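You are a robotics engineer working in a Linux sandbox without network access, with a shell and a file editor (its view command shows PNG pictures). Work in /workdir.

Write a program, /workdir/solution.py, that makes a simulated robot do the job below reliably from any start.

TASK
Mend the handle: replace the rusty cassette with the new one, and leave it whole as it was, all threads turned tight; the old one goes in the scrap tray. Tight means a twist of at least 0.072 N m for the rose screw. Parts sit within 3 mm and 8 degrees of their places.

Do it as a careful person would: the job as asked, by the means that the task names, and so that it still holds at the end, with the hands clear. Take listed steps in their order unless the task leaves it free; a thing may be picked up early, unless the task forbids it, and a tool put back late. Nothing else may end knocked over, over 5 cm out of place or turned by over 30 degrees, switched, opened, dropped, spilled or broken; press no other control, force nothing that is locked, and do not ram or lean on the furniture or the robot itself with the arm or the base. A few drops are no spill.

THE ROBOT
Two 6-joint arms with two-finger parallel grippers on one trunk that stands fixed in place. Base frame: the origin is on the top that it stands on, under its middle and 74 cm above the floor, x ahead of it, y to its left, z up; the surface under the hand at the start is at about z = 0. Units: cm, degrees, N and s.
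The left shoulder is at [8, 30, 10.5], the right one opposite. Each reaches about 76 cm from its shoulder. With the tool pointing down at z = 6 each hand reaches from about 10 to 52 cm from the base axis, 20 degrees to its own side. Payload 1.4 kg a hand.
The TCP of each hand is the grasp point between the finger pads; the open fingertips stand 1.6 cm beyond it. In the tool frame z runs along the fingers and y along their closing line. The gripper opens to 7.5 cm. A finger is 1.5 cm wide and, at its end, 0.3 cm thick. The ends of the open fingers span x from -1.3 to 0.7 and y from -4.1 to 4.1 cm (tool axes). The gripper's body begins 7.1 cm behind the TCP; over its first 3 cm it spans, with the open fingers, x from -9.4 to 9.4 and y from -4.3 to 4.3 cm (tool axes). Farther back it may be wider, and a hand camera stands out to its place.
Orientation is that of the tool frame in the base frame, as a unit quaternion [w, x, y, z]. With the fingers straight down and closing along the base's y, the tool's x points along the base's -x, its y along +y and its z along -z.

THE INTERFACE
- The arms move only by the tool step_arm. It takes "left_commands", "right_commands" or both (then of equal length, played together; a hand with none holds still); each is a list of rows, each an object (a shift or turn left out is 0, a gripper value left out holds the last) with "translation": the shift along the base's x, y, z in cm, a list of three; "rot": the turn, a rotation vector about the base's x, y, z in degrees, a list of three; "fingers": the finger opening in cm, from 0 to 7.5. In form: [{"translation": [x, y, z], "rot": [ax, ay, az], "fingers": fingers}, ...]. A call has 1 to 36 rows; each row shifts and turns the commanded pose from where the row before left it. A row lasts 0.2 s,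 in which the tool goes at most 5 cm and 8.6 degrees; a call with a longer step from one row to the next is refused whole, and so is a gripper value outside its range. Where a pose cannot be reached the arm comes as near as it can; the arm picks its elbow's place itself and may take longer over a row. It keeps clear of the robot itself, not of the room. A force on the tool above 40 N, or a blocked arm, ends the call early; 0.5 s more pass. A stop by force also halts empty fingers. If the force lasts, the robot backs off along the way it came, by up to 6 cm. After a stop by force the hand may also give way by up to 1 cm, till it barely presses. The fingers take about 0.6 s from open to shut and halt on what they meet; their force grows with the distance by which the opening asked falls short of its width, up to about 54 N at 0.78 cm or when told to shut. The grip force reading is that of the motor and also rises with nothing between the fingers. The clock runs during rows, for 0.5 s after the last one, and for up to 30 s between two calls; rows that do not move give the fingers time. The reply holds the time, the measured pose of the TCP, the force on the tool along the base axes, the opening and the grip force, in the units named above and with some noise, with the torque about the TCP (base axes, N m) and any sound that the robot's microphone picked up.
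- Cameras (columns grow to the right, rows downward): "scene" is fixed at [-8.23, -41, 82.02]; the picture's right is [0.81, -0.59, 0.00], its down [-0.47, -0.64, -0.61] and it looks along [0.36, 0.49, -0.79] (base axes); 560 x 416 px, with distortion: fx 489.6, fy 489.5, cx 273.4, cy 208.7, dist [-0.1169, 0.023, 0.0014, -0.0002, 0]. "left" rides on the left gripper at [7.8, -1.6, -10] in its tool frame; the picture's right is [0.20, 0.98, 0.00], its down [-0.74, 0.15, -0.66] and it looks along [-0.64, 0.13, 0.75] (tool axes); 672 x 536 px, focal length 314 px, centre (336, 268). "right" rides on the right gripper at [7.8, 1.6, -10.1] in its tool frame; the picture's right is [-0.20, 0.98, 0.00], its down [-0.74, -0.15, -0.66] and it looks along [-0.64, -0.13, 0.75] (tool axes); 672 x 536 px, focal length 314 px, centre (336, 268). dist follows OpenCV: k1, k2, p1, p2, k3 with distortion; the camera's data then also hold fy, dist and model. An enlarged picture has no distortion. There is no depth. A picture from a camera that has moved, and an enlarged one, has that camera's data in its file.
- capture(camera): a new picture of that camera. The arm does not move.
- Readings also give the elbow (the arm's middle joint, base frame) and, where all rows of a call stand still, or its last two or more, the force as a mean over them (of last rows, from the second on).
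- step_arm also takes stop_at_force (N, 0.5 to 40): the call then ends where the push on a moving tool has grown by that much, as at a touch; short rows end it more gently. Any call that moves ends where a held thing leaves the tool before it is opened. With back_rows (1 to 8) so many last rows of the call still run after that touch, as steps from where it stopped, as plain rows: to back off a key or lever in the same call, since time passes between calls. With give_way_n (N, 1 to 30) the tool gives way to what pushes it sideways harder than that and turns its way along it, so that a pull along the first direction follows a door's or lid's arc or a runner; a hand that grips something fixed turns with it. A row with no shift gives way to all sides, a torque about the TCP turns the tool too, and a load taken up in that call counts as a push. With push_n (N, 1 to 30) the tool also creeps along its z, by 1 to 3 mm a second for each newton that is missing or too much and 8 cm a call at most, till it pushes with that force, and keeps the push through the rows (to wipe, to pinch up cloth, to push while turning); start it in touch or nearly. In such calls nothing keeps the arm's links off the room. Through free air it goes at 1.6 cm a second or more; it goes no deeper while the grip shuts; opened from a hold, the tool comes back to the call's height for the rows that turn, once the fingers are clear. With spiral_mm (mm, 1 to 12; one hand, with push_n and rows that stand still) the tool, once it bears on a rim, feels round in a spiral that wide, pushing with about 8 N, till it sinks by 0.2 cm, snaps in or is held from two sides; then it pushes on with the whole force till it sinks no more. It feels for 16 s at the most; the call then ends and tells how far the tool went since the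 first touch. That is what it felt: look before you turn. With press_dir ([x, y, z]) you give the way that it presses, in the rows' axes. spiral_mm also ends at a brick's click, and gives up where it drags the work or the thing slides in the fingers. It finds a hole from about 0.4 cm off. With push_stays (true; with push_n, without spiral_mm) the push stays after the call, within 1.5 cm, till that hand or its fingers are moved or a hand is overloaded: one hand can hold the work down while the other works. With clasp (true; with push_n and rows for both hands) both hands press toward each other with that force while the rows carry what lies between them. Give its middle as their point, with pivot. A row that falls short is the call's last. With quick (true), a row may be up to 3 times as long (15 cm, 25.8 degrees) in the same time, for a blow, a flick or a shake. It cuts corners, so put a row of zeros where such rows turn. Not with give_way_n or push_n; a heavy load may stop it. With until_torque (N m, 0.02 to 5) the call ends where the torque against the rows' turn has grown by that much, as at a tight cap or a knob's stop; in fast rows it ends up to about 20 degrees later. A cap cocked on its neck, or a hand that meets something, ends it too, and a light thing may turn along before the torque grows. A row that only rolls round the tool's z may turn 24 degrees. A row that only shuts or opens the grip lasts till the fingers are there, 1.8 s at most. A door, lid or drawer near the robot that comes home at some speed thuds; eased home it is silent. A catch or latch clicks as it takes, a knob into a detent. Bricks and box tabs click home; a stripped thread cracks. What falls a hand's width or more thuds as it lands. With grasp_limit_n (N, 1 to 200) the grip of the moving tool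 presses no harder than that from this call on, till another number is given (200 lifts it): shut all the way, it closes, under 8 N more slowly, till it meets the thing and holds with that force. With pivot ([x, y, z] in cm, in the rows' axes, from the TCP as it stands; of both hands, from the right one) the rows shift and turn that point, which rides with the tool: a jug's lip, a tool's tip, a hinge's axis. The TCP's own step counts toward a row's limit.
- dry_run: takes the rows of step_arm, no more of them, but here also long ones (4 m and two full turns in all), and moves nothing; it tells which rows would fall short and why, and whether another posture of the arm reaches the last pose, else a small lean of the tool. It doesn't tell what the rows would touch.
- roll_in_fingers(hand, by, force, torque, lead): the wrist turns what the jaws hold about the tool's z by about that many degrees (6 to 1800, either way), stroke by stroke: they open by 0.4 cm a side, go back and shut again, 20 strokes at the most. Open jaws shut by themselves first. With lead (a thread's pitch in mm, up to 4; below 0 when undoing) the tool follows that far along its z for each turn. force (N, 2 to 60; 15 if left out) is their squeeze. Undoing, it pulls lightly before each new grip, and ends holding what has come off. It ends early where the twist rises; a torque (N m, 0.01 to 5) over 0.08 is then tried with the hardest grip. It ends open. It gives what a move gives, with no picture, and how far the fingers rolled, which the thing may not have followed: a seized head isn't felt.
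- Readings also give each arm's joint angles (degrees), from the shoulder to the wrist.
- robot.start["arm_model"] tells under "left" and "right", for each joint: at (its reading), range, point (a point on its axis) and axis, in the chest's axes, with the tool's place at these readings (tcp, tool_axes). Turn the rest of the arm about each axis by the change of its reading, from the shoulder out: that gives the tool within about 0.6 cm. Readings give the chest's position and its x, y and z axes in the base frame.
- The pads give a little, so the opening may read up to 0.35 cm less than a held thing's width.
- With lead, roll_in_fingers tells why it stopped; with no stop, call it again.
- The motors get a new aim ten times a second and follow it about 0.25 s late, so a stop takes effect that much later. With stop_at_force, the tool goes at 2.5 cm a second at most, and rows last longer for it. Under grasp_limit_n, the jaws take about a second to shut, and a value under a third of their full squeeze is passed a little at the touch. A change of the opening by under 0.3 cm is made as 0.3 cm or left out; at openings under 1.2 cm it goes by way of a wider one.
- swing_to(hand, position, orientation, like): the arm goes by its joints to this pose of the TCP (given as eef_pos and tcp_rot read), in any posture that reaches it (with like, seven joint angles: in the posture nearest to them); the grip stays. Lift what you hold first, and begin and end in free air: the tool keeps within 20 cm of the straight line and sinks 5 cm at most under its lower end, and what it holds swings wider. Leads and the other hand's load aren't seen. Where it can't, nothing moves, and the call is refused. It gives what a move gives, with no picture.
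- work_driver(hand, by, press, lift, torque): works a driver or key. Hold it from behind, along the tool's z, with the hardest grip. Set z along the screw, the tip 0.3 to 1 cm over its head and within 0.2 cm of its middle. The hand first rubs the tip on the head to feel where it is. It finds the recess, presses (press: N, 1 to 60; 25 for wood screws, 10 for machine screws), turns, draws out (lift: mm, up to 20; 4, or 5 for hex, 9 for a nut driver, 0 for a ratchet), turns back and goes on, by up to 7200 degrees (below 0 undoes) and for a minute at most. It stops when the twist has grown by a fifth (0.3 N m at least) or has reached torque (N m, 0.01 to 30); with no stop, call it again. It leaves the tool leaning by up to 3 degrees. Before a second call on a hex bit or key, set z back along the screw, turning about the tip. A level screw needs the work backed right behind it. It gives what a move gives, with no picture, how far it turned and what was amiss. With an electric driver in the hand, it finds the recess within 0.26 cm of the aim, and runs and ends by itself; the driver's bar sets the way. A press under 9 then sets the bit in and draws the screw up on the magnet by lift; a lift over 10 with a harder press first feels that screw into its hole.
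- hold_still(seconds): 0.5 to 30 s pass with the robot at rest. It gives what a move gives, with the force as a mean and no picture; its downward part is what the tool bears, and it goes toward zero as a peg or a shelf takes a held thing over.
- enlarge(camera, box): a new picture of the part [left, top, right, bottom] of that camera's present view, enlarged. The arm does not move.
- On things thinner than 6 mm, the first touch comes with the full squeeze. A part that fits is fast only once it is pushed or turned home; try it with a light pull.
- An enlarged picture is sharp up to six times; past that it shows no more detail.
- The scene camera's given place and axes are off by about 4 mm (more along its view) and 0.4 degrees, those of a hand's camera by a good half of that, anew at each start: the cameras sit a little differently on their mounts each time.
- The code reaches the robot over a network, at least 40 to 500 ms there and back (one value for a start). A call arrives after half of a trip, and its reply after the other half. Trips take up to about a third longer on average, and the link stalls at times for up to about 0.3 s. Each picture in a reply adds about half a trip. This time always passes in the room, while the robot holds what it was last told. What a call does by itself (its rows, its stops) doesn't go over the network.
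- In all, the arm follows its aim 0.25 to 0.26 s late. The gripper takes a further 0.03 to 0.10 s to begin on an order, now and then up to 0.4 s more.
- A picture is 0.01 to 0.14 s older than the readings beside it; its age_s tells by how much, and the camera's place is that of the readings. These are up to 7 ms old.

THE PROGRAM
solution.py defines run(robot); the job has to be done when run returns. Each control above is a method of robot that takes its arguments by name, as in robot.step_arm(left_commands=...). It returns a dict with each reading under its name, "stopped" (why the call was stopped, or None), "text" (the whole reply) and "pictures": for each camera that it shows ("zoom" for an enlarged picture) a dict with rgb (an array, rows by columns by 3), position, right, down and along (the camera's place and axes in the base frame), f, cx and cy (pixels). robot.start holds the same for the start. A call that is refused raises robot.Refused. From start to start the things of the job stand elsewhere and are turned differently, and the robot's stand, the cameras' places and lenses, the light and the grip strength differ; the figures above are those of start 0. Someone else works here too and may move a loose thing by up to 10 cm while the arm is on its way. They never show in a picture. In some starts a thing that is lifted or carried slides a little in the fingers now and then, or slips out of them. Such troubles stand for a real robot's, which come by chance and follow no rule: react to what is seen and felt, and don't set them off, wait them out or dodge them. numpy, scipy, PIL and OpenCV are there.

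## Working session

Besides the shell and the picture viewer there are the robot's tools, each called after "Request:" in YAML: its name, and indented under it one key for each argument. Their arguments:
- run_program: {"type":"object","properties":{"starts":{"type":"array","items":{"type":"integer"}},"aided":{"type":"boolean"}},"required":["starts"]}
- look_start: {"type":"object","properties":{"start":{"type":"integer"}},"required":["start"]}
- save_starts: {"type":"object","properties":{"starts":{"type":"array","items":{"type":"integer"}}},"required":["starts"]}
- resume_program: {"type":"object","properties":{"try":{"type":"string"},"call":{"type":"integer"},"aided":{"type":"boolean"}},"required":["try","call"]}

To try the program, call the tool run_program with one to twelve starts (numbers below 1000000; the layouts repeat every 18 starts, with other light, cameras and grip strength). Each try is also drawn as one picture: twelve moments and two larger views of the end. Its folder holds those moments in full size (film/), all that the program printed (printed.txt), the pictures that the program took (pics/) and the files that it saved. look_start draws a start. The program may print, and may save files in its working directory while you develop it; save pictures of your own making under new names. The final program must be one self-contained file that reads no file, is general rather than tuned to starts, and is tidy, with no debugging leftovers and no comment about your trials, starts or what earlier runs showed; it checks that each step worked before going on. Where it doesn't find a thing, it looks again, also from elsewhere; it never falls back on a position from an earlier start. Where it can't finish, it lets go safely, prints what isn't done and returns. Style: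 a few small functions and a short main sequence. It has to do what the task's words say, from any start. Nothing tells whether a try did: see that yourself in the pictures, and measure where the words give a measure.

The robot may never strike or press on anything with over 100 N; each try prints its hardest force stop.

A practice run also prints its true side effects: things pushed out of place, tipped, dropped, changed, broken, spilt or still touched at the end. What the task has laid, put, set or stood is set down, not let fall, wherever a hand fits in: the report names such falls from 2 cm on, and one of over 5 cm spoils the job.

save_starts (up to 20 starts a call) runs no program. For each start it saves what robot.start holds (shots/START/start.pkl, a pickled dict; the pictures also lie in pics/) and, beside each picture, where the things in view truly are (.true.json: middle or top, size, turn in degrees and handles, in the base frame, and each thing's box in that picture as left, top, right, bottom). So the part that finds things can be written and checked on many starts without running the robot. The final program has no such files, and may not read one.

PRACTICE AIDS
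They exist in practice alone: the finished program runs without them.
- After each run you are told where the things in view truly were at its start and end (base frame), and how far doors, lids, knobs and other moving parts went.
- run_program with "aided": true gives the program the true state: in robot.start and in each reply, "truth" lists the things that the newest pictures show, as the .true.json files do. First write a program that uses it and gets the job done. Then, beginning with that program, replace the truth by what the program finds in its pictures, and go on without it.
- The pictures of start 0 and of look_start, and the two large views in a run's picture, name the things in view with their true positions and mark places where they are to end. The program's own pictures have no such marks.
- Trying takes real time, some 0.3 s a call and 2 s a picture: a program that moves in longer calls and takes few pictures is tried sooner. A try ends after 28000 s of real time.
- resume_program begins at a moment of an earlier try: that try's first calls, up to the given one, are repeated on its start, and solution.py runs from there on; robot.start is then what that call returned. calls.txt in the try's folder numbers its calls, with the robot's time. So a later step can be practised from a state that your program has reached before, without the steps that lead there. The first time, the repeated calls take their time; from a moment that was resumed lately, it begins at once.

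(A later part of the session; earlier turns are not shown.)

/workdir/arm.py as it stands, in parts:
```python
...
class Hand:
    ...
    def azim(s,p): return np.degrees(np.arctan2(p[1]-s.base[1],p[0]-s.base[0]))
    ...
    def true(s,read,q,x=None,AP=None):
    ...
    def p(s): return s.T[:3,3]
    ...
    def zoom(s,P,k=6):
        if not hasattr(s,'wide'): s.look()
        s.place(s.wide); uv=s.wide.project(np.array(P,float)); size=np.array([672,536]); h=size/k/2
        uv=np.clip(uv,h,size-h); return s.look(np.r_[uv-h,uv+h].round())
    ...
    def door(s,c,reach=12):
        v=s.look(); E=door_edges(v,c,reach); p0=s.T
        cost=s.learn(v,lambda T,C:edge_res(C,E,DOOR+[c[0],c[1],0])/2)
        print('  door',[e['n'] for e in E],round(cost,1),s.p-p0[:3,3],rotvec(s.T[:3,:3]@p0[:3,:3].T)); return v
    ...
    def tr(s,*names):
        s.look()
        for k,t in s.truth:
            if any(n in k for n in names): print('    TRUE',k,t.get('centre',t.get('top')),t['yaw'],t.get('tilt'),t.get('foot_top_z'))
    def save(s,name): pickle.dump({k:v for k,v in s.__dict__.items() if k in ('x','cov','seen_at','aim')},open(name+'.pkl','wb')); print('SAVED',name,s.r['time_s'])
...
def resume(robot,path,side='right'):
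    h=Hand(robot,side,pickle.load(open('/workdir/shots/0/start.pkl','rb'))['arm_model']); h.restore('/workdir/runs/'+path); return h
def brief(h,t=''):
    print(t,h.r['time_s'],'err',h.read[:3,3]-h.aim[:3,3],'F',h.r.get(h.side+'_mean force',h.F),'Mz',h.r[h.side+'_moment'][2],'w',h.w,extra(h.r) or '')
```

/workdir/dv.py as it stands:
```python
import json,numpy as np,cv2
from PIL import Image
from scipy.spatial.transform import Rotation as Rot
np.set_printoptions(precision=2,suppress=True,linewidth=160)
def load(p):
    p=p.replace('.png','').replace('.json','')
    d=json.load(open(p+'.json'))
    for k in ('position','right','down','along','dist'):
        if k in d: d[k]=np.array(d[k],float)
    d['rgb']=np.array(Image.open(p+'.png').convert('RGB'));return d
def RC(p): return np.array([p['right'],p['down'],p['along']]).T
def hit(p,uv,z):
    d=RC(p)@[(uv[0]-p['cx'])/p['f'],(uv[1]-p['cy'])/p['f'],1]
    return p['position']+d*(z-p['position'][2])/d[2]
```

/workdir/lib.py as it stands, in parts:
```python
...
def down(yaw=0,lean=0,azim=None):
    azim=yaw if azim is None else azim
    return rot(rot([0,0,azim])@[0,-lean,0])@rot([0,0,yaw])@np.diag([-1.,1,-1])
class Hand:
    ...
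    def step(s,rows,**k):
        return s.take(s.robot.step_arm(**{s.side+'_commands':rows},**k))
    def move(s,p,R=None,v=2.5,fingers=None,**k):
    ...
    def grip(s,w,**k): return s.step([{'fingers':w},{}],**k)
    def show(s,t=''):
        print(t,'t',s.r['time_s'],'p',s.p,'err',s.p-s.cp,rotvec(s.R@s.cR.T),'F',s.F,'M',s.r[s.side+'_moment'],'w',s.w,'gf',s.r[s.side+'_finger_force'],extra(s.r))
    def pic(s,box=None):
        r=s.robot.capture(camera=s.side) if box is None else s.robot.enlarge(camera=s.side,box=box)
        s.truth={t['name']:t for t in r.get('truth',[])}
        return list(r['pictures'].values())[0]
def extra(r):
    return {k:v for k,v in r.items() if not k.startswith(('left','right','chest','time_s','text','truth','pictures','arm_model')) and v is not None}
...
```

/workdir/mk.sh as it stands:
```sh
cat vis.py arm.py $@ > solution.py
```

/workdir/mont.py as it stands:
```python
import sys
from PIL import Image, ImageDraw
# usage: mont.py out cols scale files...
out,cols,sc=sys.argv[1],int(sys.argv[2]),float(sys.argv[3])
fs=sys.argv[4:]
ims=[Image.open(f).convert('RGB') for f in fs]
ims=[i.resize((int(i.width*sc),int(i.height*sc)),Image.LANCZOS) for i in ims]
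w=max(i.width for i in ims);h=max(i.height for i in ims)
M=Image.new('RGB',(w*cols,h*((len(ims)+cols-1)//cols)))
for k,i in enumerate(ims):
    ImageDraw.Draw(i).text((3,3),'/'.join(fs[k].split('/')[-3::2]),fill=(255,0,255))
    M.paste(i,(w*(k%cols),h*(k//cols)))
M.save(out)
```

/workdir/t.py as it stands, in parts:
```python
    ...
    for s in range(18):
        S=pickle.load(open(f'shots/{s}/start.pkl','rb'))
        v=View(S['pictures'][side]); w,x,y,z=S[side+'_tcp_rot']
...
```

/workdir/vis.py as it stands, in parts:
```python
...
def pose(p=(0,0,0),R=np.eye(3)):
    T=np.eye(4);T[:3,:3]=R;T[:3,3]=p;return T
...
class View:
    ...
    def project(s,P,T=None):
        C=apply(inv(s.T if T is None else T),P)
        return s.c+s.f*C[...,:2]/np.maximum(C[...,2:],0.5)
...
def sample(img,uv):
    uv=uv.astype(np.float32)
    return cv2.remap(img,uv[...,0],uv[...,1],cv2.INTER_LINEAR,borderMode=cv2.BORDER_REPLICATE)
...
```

Request:
resume_program:
  try: "010_start5"
  call: 141
  aided: true

```text
start 5: the program ran to its end; ended at 261 s after 17 calls; force stops 0; side effects: handle screw0 is still touched; picture: runs/011_start5/film.png
truly, at the start (base frame, cm): new cassette middle [19.7, -23.1, 0.5], turned -162.0 degrees; rose cover middle [33.0, -7.5, 4.8], turned -90.0 degrees; door lever middle [33.0, -2.6, 8.1], turned -90.0 degrees; handle scrap top [46.1, 24.4, 0.4], turned -105.0 degrees; scrap tray middle [46.1, 24.4, 1.1], turned -105.0 degrees; door handle leaflet middle [65.0, -11.7, 13.3], turned -97.0 degrees
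truly, at the end (base frame, cm): new cassette middle [19.7, -23.1, 0.5], turned -162.0 degrees; rose plate middle [33.0, -7.5, 4.9], turned -90.0 degrees; rose screw middle [38.2, -21.9, 7.6], turned 125.0 degrees; rose screw middle [33.0, -9.3, 4.2], turned -89.0 degrees; rose cover middle [28.7, 3.5, 4.8], turned -90.0 degrees; door lever middle [38.3, -10.2, 2.8], turned -90.0 degrees; rusty cassette middle [33.0, -7.5, 4.0], turned -90.0 degrees; handle scrap top [46.1, 24.4, 0.4], turned -105.0 degrees; scrap tray middle [46.1, 24.4, 1.1], turned -105.0 degrees; door handle leaflet middle [65.0, -11.7, 13.3], turned -97.0 degrees
  door [34, 30, 78] 0.5 [ 0.01 -0.05  0.02] [-0.   -0.03 -0.01]
 250.4 err [-0.07  0.01 -0.04] F [-0.35, -0.42, 0.24] Mz 0.02 w 0.77 
7.8 251.6 err [ 0.    0.02 -0.21] F [ 0.1 -0.3 -1.5] Mz 0.0 w 0.77 
8.5 252.8 err [ 0.04  0.05 -0.13] F [-0.3  0.7 -1.3] Mz -0.04 w 0.77 
9.3 254.2 err [ 0.06  0.08 -0.16] F [-0.2 -0.4 -0.5] Mz 0.02 w 0.77 
10 255.5 err [ 0.02  0.08 -0.17] F [-0.5 -0.2  0. ] Mz 0.0 w 0.77 
10.6 256.7 err [ 0.04  0.1  -0.08] F [1.  1.2 0.4] Mz 0.0 w 0.77 
    TRUE rose screw [33.0, -5.6, 7.9] 145.0 0 [6.5, 9.4]
    TRUE rose screw [33.0, -9.3, 4.2] -89.0 0 [2.8, 5.7]
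SAVED a 260.5
```

```bash
cd /workdir; d=$(ls -d runs/* | tail -1); python3 mont.py tmp/a.png 3 0.75 $(ls $d/pics/*zoom.png | tail -3) $(ls $d/pics/*right.png | tail -2) $(ls $d/pics/*scene.png | tail -1)
```

```text
(no output)
```

View /workdir/tmp/a.png

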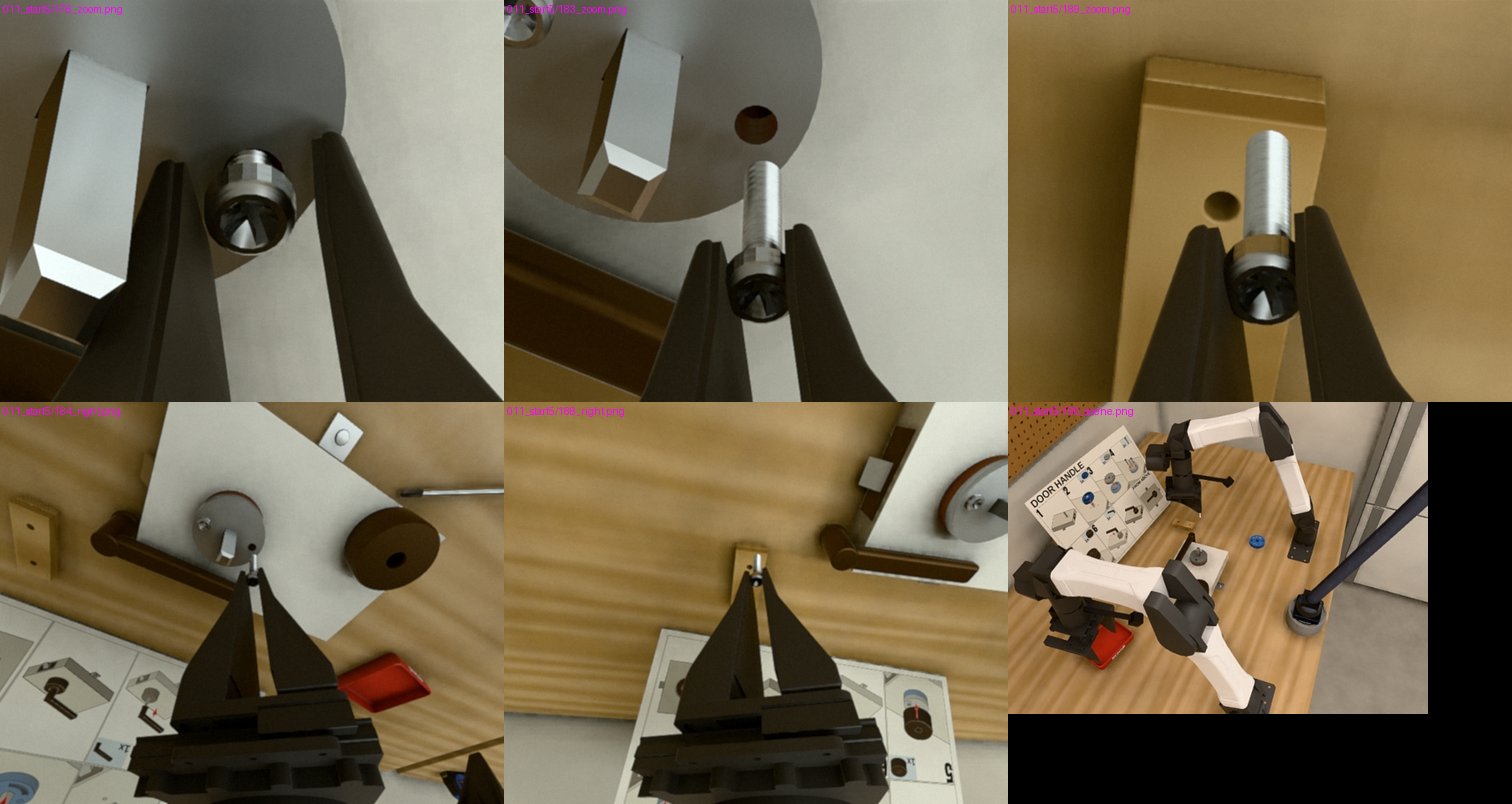

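```bash
cd /workdir
cat > exp7.py <<'E'
def strokes(h,n,deg,sgn,lead):
    k=int(np.ceil(deg/23)); z=-h.aim[:3,2]*sgn*deg/k
    one=[{'fingers':0}]+[{'rot':z.tolist(),'translation':[0,0,sgn*lead*deg/360/k]}]*k+[{},{'fingers':1.25}]+[{'rot':(-z).tolist()}]*k+[{}]
    per=36//len(one)
    while n>0:
        m=min(n,per); h.step(one*m); h.aim[2,3]+=sgn*lead*deg/360*m; n-=m
def run(robot):
    c=np.array([33,-7.5,0]); h=resume(robot,'010_start5/a.pkl'); s=c+[0,-1.8,0]; az=h.azim(c)
    h.move(pose(c+[0,1.8,10.6],down(10)),v=1)
    h.move(pose(s+[0,0,10.6],down(-30))); h.door(c)
    h.move(pose(s+[0,0,7.8],down(-30)),v=1); h.door(c); h.zoom(s+[0,0,5.5],6)
    h.move(pose(s+[0,0,7.05],down(-75))); h.show()
    for i in range(6):
        strokes(h,6,72,1,.08); brief(h,i); h.tr('rose screw')
    h.move(pose(s+[0,0,11],down(-60)),v=1)
    h.move(pose(c+[0,0,11],down(az)),fingers=6); h.door(c); h.zoom(c+[0,0,6],4); h.save('a')
    h.move(pose(c+[0,0,6.25],down(az))); h.door(c); h.move(pose(c+[0,0,6.25],down(az))); h.grip(0); brief(h,'plate')
    for z in (6.8,7.5,9,11):
        h.move(pose(c+[0,0,z],down(az)),v=.4); brief(h,z); h.tr('rose screw','plate','rusty')
    h.zoom(c+[0,0,9.5],3)
    h.move(pose(c+[-4.3,0,11],down(az))); h.move(pose(c+[-4.3,3,8],down(az)))
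    for z in (7,6.3,5.7,5.25):
        h.move(pose(c+[-4.3,3,z],down(az)),v=.3); brief(h,z); h.tr('rose screw','plate')
    h.grip(6); h.move(pose(c+[-4.3,3,9],down(az))); h.zoom(c+[-4.3,3,4.5],3); h.tr('rose screw','plate')
    h.move(pose(c+[0,0,11],down(az))); h.zoom(c+[0,0,5],4);h.save('b')
E
sh mk.sh exp7.py
```

```text
(no output)
```

Request:
resume_program:
  try: "010_start5"
  call: 141
  aided: true

```text
start 5: the program ran to its end; ended at 405 s after 58 calls; force stops 4, the hardest at 47 N; side effects: none; picture: runs/012_start5/film.png
truly, at the start (base frame, cm): new cassette middle [19.7, -23.1, 0.5], turned -162.0 degrees; rose cover middle [33.0, -7.5, 4.8], turned -90.0 degrees; door lever middle [33.0, -2.6, 8.1], turned -90.0 degrees; handle scrap top [46.1, 24.4, 0.4], turned -105.0 degrees; scrap tray middle [46.1, 24.4, 1.1], turned -105.0 degrees; door handle leaflet middle [65.0, -11.7, 13.3], turned -97.0 degrees
truly, at the end (base frame, cm): new cassette middle [19.7, -23.1, 0.5], turned -162.0 degrees; rose plate middle [28.8, -9.3, 4.4], turned -92.0 degrees; rose screw middle [28.7, -7.6, 5.0], turned -35.0 degrees; rose screw middle [28.9, -11.2, 5.0], turned -99.0 degrees; rose cover middle [28.7, 3.5, 4.8], turned -90.0 degrees; door lever middle [38.3, -10.2, 2.8], turned -90.0 degrees; rusty cassette middle [33.0, -7.5, 4.0], turned -90.0 degrees; handle scrap top [46.1, 24.4, 0.4], turned -105.0 degrees; scrap tray middle [46.1, 24.4, 1.1], turned -105.0 degrees; cross screwdriver middle [20.1, 12.4, 1.5], turned -58.0 degrees; door handle leaflet middle [65.0, -11.7, 13.3], turned -97.0 degrees
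5.1] -121.0 0 [3.7, 6.6]
    TRUE rusty cassette [33.0, -7.5, 4.9] -91.0 0 [4.4, 5.4]
9 383.3 err [ 0.01 -0.07 -0.87] F [-0.4 -0.5 -3.3] Mz -0.01 w 4.86 
    TRUE rose plate [33.0, -7.5, 7.4] -96.0 0 [7.0, 7.8]
    TRUE rose screw [33.0, -5.7, 6.8] 145.0 0 [5.3, 8.2]
    TRUE rose screw [33.0, -9.3, 6.8] -121.0 0 [5.3, 8.2]
    TRUE rusty cassette [33.0, -7.5, 6.5] -91.0 0 [6.0, 7.0]
11 385.6 err [ 0.07 -0.01 -0.88] F [-0.1  0.  -0.5] Mz -0.02 w 4.86 
    TRUE rose plate [33.0, -7.5, 9.4] -96.0 0 [9.0, 9.9]
    TRUE rose screw [33.1, -5.7, 8.8] 145.0 0 [7.3, 10.2]
    TRUE rose screw [33.1, -9.2, 8.8] -121.0 0 [7.3, 10.2]
    TRUE rusty cassette [33.0, -7.5, 8.5] -91.0 0 [8.0, 9.0]
STOP stopped in row 2 (right hand): the force on the tool passed its limit at 47 N (the readings are from after the stop); the commanded pose is now the measured one
7 389.4 err [0. 0. 0.] F [ 1.1  1.5 15. ] Mz 0.01 w 4.86 
    TRUE rose plate [32.5, -7.6, 9.3] -92.0 14 [8.1, 10.5]
    TRUE rose screw [32.7, -5.8, 8.4] 151.0 14 [6.9, 10.0]
    TRUE rose screw [32.7, -9.3, 8.9] -109.0 14 [7.4, 10.5]
STOP stopped in row 14 (right hand): the force on the tool passed its limit at 44 N (the readings are from after the stop); the commanded pose is now the measured one
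6.3 392.9 err [0. 0. 0.] F [ 0.7  2.6 16. ] Mz 0.02 w 4.86 
    TRUE rose plate [32.5, -7.6, 9.3] -91.0 14 [8.1, 10.5]
    TRUE rose screw [32.7, -5.8, 8.4] 152.0 14 [6.9, 9.9]
    TRUE rose screw [32.7, -9.3, 8.9] -109.0 14 [7.4, 10.5]
STOP stopped in row 13 (right hand): the force on the tool passed its limit at 43 N (the readings are from after the stop); the commanded pose is now the measured one
5.7 396.3 err [0. 0. 0.] F [ 0.3  2.  15.9] Mz -0.06 w 4.86 
    TRUE rose plate [32.5, -7.6, 9.2] -91.0 13 [8.1, 10.4]
    TRUE rose screw [32.7, -5.8, 8.3] 152.0 13 [6.8, 9.9]
    TRUE rose screw [32.7, -9.3, 8.9] -108.0 13 [7.3, 10.4]
STOP stopped in row 12 (right hand): the force on the tool passed its limit at 41 N (the readings are from after the stop); the commanded pose is now the measured one
5.25 399.4 err [0. 0. 0.] F [ 1.1  0.6 14.4] Mz -0.05 w 4.86 
    TRUE rose plate [32.5, -7.6, 9.2] -91.0 11 [8.1, 10.2]
    TRUE rose screw [32.7, -5.8, 8.3] 152.0 11 [6.8, 9.8]
    TRUE rose screw [32.7, -9.3, 8.8] -109.0 11 [7.2, 10.3]
    TRUE rose plate [28.8, -9.3, 4.4] -92.0 167 [3.4, 5.5]
    TRUE rose screw [28.7, -7.6, 5.0] -35.0 150 [3.4, 6.5]
    TRUE rose screw [28.9, -11.2, 5.0] -99.0 168 [3.5, 6.6]
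SAVED b 405.0
```

```bash
cd /workdir; d=$(ls -d runs/* | tail -1); head -32 $d/printed.txt | cut -c1-140;  python3 mont.py tmp/a.png 3 0.7 $(ls $d/pics/*zoom.png | tail -5) $(ls $d/pics/*right.png | tail -1)
```

```text
  door [50, 77, 54] 0.9 [-0.01  0.05  0.03] [ 0.09 -0.    0.09]
  door [53, 68, 62] 2.1 [-0.01  0.01  0.08] [ 0.06 -0.07  0.05]
 t 253.6 p [32.96 -9.18  6.97] z [  0.01   0.53 -57.3 ] err [-0.04  0.12 -0.08] [ 0.52 -0.    0.48] F [ 1.  -0.3  1.3] M [-0.01, 0.0, 0.05] 
0 272.4 err [-0.06  0.19 -0.15] F [0.8 0.2 0.7] Mz 0.0 w 1.25 
    TRUE rose screw [33.0, -5.7, 4.7] 145.0 0 [3.3, 6.2]
    TRUE rose screw [33.0, -9.3, 4.3] 22.0 0 [2.9, 5.8]
1 291.9 err [-0.05  0.16 -0.21] F [ 1.7 -0.8  1.7] Mz 0.0 w 1.28 
    TRUE rose screw [33.0, -5.7, 4.7] 145.0 0 [3.3, 6.2]
    TRUE rose screw [33.0, -9.3, 4.4] 110.0 0 [3.0, 5.9]
2 310.7 err [-0.06  0.18 -0.32] F [0.2 0.9 0.9] Mz 0.01 w 1.25 
    TRUE rose screw [33.0, -5.7, 4.7] 145.0 0 [3.3, 6.2]
    TRUE rose screw [33.0, -9.3, 4.5] -161.0 0 [3.1, 6.0]
3 330.5 err [-0.03  0.15 -0.43] F [0.2 0.6 1.7] Mz 0.0 w 1.28 
    TRUE rose screw [33.0, -5.7, 4.7] 145.0 0 [3.3, 6.2]
    TRUE rose screw [33.0, -9.3, 4.6] -103.0 0 [3.2, 6.1]
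4 350.2 err [-0.04  0.16 -0.53] F [-0.6  0.1  0.5] Mz 0.0 w 1.28 
    TRUE rose screw [33.0, -5.7, 4.7] 145.0 0 [3.3, 6.2]
    TRUE rose screw [33.0, -9.3, 4.7] -121.0 0 [3.3, 6.2]
5 369.1 err [-0.03  0.14 -0.62] F [0.9 0.3 2. ] Mz 0.02 w 1.28 
    TRUE rose screw [33.0, -5.7, 4.7] 145.0 0 [3.3, 6.2]
    TRUE rose screw [33.0, -9.3, 4.7] -121.0 0 [3.3, 6.2]
  door [11, 29, 16, 71] 1.1 [ 0.05 -0.04  0.02] [-0.06 -0.13 -0.07]
SAVED a 374.3
  door [17, 26, 94] 0.7 [ 0.03 -0.03  0.04] [-0.   -0.04 -0.04]
plate 378.9 err [-0.04  0.04 -0.67] F [0.48, -0.6, 1.17] Mz 0.0 w 4.86 
6.8 380.1 err [-0.06  0.02 -0.84] F [-0.3 -1.2 -1.5] Mz -0.01 w 4.86 
    TRUE rose plate [33.0, -7.5, 5.2] -96.0 0 [4.8, 5.7]
    TRUE rose screw [33.0, -5.7, 4.7] 145.0 0 [3.3, 6.2]
    TRUE rose screw [33.0, -9.3, 4.7] -121.0 0 [3.3, 6.2]
    TRUE rusty cassette [33.0, -7.5, 4.3] -91.0 0 [3.8, 4.8]
7.5 381.5 err [-0.04  0.01 -0.97] F [ 0.6 -0.2 -1.5] Mz 0.02 w 4.86 
    TRUE rose plate [33.0, -7.5, 5.8] -96.0 0 [5.4, 6.2]
```

View /workdir/tmp/a.png

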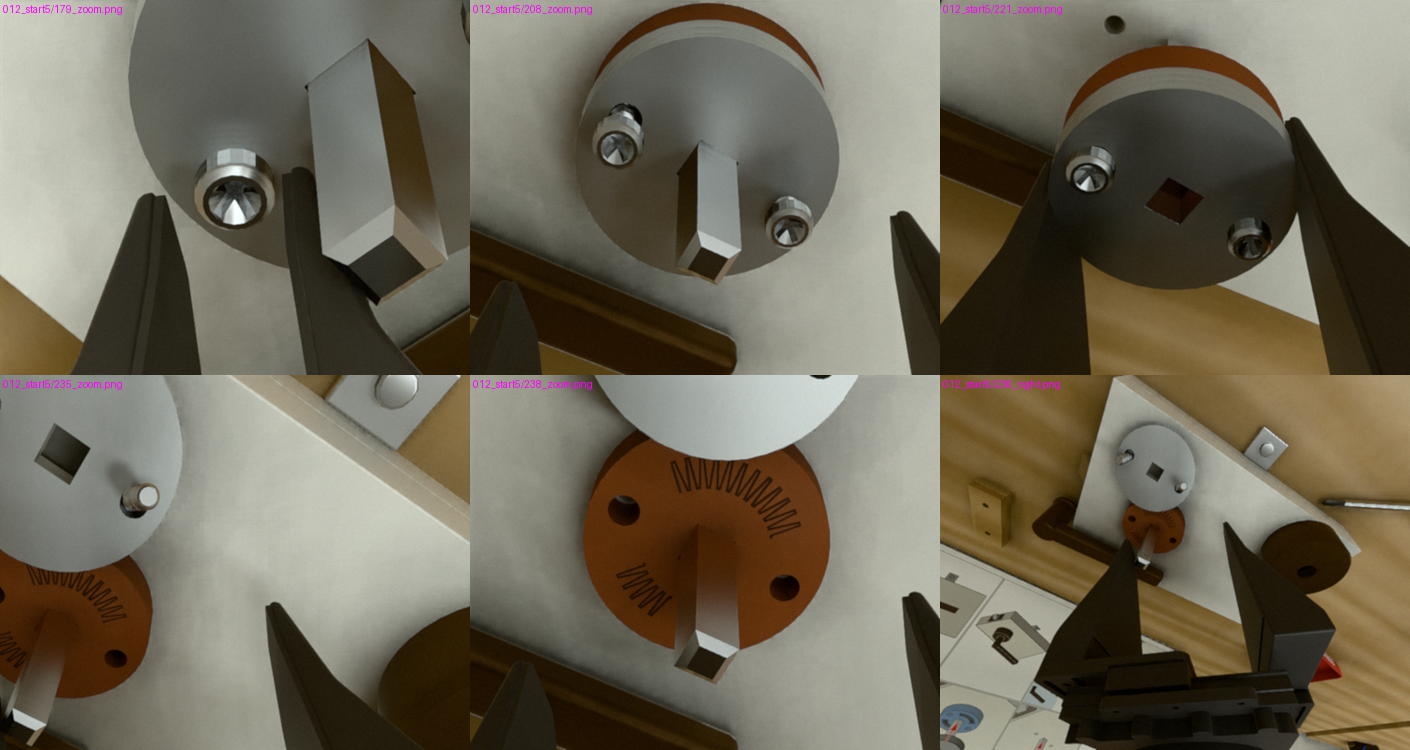

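```bash
cd /workdir
cat > exp8.py <<'E'
def run(robot):
    c=np.array([33,-7.5,0]); h=resume(robot,'010_start5/a.pkl'); s=c+[0,1.8,0]; az=h.azim(c)
    h.aim=h.read.copy(); t=0
    for i in range(30):
        z=max(7.05,7.4-.08*t/360)
        h.move(pose(s+[0,0,z],down(130)) ) if i==0 else None
        ax=h.read[:3,2]; 
        if i<14:
            r=h.step([{'fingers':0}]+[{'rot':(ax*20).tolist()}]*6+[{}]); brief(h,i)
        else:
            h.grip(0); ms=[]
            for k in range(8):
                h.step([{'rot':(ax*15).tolist()},{}]); ms.append(h.r['right_moment'][2])
                if extra(h.r): print(k,extra(h.r))
            print(i,ms,h.w); h.tr('rose screw')
        t+=120
        h.step([{'fingers':1.25}]+[{'rot':(-ax*20).tolist()}]*6+[{'translation':[0,0,-.03 if t<1500 else 0]}])
        if i%4==0 and i<14: h.tr('rose screw')
        if i==13: h.save('a')
        if i==21: break
E
sh mk.sh exp8.py
```

```text
(no output)
```

Request:
resume_program:
  try: "010_start5"
  call: 141
  aided: true

```text
start 5: the program ran to its end; ended at 414 s after 121 calls; force stops 0; side effects: handle plate is still touched; picture: runs/013_start5/film.png
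truly, at the start (base frame, cm): new cassette middle [19.7, -23.1, 0.5], turned -162.0 degrees; rose cover middle [33.0, -7.5, 4.8], turned -90.0 degrees; door lever middle [33.0, -2.6, 8.1], turned -90.0 degrees; handle scrap top [46.1, 24.4, 0.4], turned -105.0 degrees; scrap tray middle [46.1, 24.4, 1.1], turned -105.0 degrees; door handle leaflet middle [65.0, -11.7, 13.3], turned -97.0 degrees
truly, at the end (base frame, cm): new cassette middle [19.7, -23.1, 0.5], turned -162.0 degrees; rose plate middle [33.0, -7.5, 4.9], turned -90.0 degrees; rose screw middle [33.0, -5.7, 4.2], turned 49.0 degrees; rose screw middle [33.0, -9.3, 4.2], turned -87.0 degrees; rose cover middle [28.7, 3.5, 4.8], turned -90.0 degrees; door lever middle [38.3, -10.2, 2.8], turned -90.0 degrees; rusty cassette middle [33.0, -7.5, 4.0], turned -90.0 degrees; handle scrap top [46.1, 24.4, 0.4], turned -105.0 degrees; scrap tray middle [46.1, 24.4, 1.1], turned -105.0 degrees; cross screwdriver middle [20.1, 12.4, 1.5], turned -58.0 degrees; door handle leaflet middle [65.0, -11.7, 13.3], turned -97.0 degrees
 [-0.03 -0.11 -0.26] F [ 0.9  1.7 -0.4] Mz 0.03 w 0.77 
3 266.9 err [-0.   -0.11 -0.27] F [-0.2 -2.1 -0.2] Mz 0.0 w 0.77 
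4 271.7 err [-0.06 -0.09 -0.26] F [-0.9 -0.3 -0.6] Mz 0.02 w 0.77 
    TRUE rose screw [33.0, -5.7, 4.6] 87.0 0 [3.2, 6.1]
    TRUE rose screw [33.0, -9.3, 4.2] -89.0 0 [2.8, 5.7]
5 276.8 err [-0.   -0.16 -0.32] F [ 0.5  0.5 -0.8] Mz 0.01 w 0.77 
6 282.0 err [-0.01 -0.08 -0.26] F [1.1 0.  0.6] Mz -0.01 w 0.77 
7 286.8 err [-0.04 -0.11 -0.37] F [-0.1 -0.4  0.2] Mz 0.02 w 0.77 
8 291.4 err [-0.01 -0.17 -0.39] F [-1.4 -2.2 -0.4] Mz -0.01 w 0.77 
    TRUE rose screw [33.0, -5.7, 4.5] -28.0 0 [3.1, 6.0]
    TRUE rose screw [33.0, -9.3, 4.2] -88.0 0 [2.8, 5.7]
9 296.4 err [-0.07 -0.14 -0.41] F [-2.6 -2.6 -0.3] Mz 0.04 w 0.77 
10 301.3 err [-0.05 -0.12 -0.41] F [-0.6 -1.3 -0.4] Mz 0.02 w 0.77 
11 305.9 err [-0.1  -0.15 -0.41] F [1.3 1.4 1.3] Mz 0.0 w 0.77 
12 310.8 err [-0.05 -0.15 -0.44] F [ 0.6 -1.1  0.4] Mz 0.04 w 0.77 
    TRUE rose screw [33.0, -5.7, 4.4] -125.0 0 [3.0, 5.9]
    TRUE rose screw [33.0, -9.3, 4.2] -87.0 0 [2.8, 5.7]
13 315.8 err [-0.04 -0.15 -0.38] F [1.2 0.2 0.5] Mz 0.08 w 0.77 
SAVED a 318.3
14 [0.04, 0.0, 0.03, 0.03, -0.04, 0.02, 0.01, 0.02] 0.77
    TRUE rose screw [33.0, -5.7, 4.4] -2.0 0 [2.9, 5.8]
    TRUE rose screw [33.0, -9.3, 4.2] -87.0 0 [2.8, 5.7]
15 [0.0, 0.01, 0.0, 0.03, 0.0, 0.03, 0.04, 0.03] 0.77
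    TRUE rose screw [33.0, -5.7, 4.4] -117.0 0 [2.9, 5.8]
    TRUE rose screw [33.0, -9.3, 4.2] -87.0 0 [2.8, 5.7]
16 [0.02, -0.05, 0.0, 0.04, -0.03, 0.18, 0.14, 0.01] 0.77
    TRUE rose screw [33.0, -5.7, 4.3] 117.0 0 [2.9, 5.8]
    TRUE rose screw [33.0, -9.3, 4.2] -87.0 0 [2.8, 5.7]
17 [0.05, 0.03, 0.0, 0.03, 0.0, 0.01, 0.06, 0.0] 0.77
    TRUE rose screw [33.0, -5.7, 4.3] 2.0 0 [2.9, 5.8]
    TRUE rose screw [33.0, -9.3, 4.2] -87.0 0 [2.8, 5.7]
18 [0.02, 0.04, 0.02, 0.01, 0.02, 0.01, 0.02, 0.01] 0.77
    TRUE rose screw [33.0, -5.7, 4.3] -110.0 0 [2.8, 5.7]
    TRUE rose screw [33.0, -9.3, 4.2] -87.0 0 [2.8, 5.7]
19 [-0.02, 0.05, 0.01, 0.01, 0.0, 0.06, 0.0, 0.0] 0.77
    TRUE rose screw [33.0, -5.7, 4.3] 131.0 0 [2.8, 5.7]
    TRUE rose screw [33.0, -9.3, 4.2] -87.0 0 [2.8, 5.7]
20 [0.02, 0.02, 0.05, 0.07, 0.09, 0.13, 0.1, 0.08] 0.77
    TRUE rose screw [33.0, -5.7, 4.2] 71.0 0 [2.8, 5.7]
    TRUE rose screw [33.0, -9.3, 4.2] -87.0 0 [2.8, 5.7]
21 [0.02, 0.1, 0.09, 0.13, 0.12, 0.14, 0.06, 0.21] 0.74
    TRUE rose screw [33.0, -5.7, 4.2] 47.0 0 [2.8, 5.7]
    TRUE rose screw [33.0, -9.3, 4.2] -87.0 0 [2.8, 5.7]
```

```bash
cd /workdir
python3 - <<'E'
from vis import *
from dv import load
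v=View(load('runs/012_start5/pics/208_zoom'))
P=lambda x,y,ox=470,oy=0:(np.array([x-ox,y-oy])/.7)
b=v.hit(P(708,160),5.3); print('base corners',[v.hit(P(*p),5.3) for p in [(699,141),(739,162),(677,172)]])
cs=np.array([v.hit(P(*p),5.3) for p in [(739,162),(677,172)]]).mean(0); print(cs)
for z in (8.4,8.6,8.8,9.0): print(z,'top',np.mean([v.hit(P(*p),z) for p in [(703,246),(728,258),(713,278),(686,265)]],0), 'shoulder',np.mean([v.hit(P(*p),z) for p in [(741,253),(675,264)]],0))
print([v.hit(P(*p),8.7) for p in [(703,246),(728,258),(713,278),(686,265)]])
print('plate',[np.linalg.norm((v.hit(P(*p),5.3)-cs)[:2]) for p in [(577,150),(839,160),(710,36),(760,267)]])
E
python3 - <<'E'
import pickle,cv2,numpy as np
from vis import *
from PIL import Image
import json
tiles=[]
for s in range(18):
    S=pickle.load(open(f'shots/{s}/start.pkl','rb')); p=S['pictures']['scene']
    c=[t['centre'] for t in json.load(open(f'shots/{s}/pics/000_scene.true.json'))['things'] if t['name']=='rose cover'][0]
    K=np.array([[p['f'],0,p['cx']],[0,p['fy'],p['cy']],[0,0,1]]); p=dict(p,rgb=cv2.undistort(p['rgb'],K,p['dist'])); v=View(p)
    X,Y=np.meshgrid(np.arange(20,-20,-1/6),np.arange(10,-30,-1/6),indexing='ij')
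    im=sample(v.rgb,v.project(np.stack([X+c[0],Y+c[1],X*0+1.5],-1))).copy()
    cv2.circle(im,(144,54),3,(255,0,255)); cv2.putText(im,str(s),(3,20),0,.7,(255,0,255),2); tiles.append(im)
Image.fromarray(np.vstack([np.hstack(tiles[i:i+6]) for i in (0,6,12)])).save('tmp/a.png')
E
```

```text
base corners [array([32.76, -7.3 ,  5.3 ]), array([32.79, -6.43,  5.3 ]), array([33.52, -7.36,  5.3 ])]
[33.16 -6.9   5.3 ]
8.4 top [33.18 -6.92  8.4 ] shoulder [33.12 -6.95  8.4 ]
8.6 top [33.06 -6.99  8.6 ] shoulder [33.   -7.01  8.6 ]
8.8 top [32.94 -7.06  8.8 ] shoulder [32.88 -7.08  8.8 ]
9.0 top [32.82 -7.12  9.  ] shoulder [32.76 -7.15  9.  ]
[array([32.77, -7.23,  8.7 ]), array([32.78, -6.77,  8.7 ]), array([33.23, -6.79,  8.7 ]), array([33.21, -7.29,  8.7 ])]
plate [np.float64(2.463493927004001), np.float64(2.464897519272092), np.float64(2.4729182572694954), np.float64(2.53619795739067)]
```

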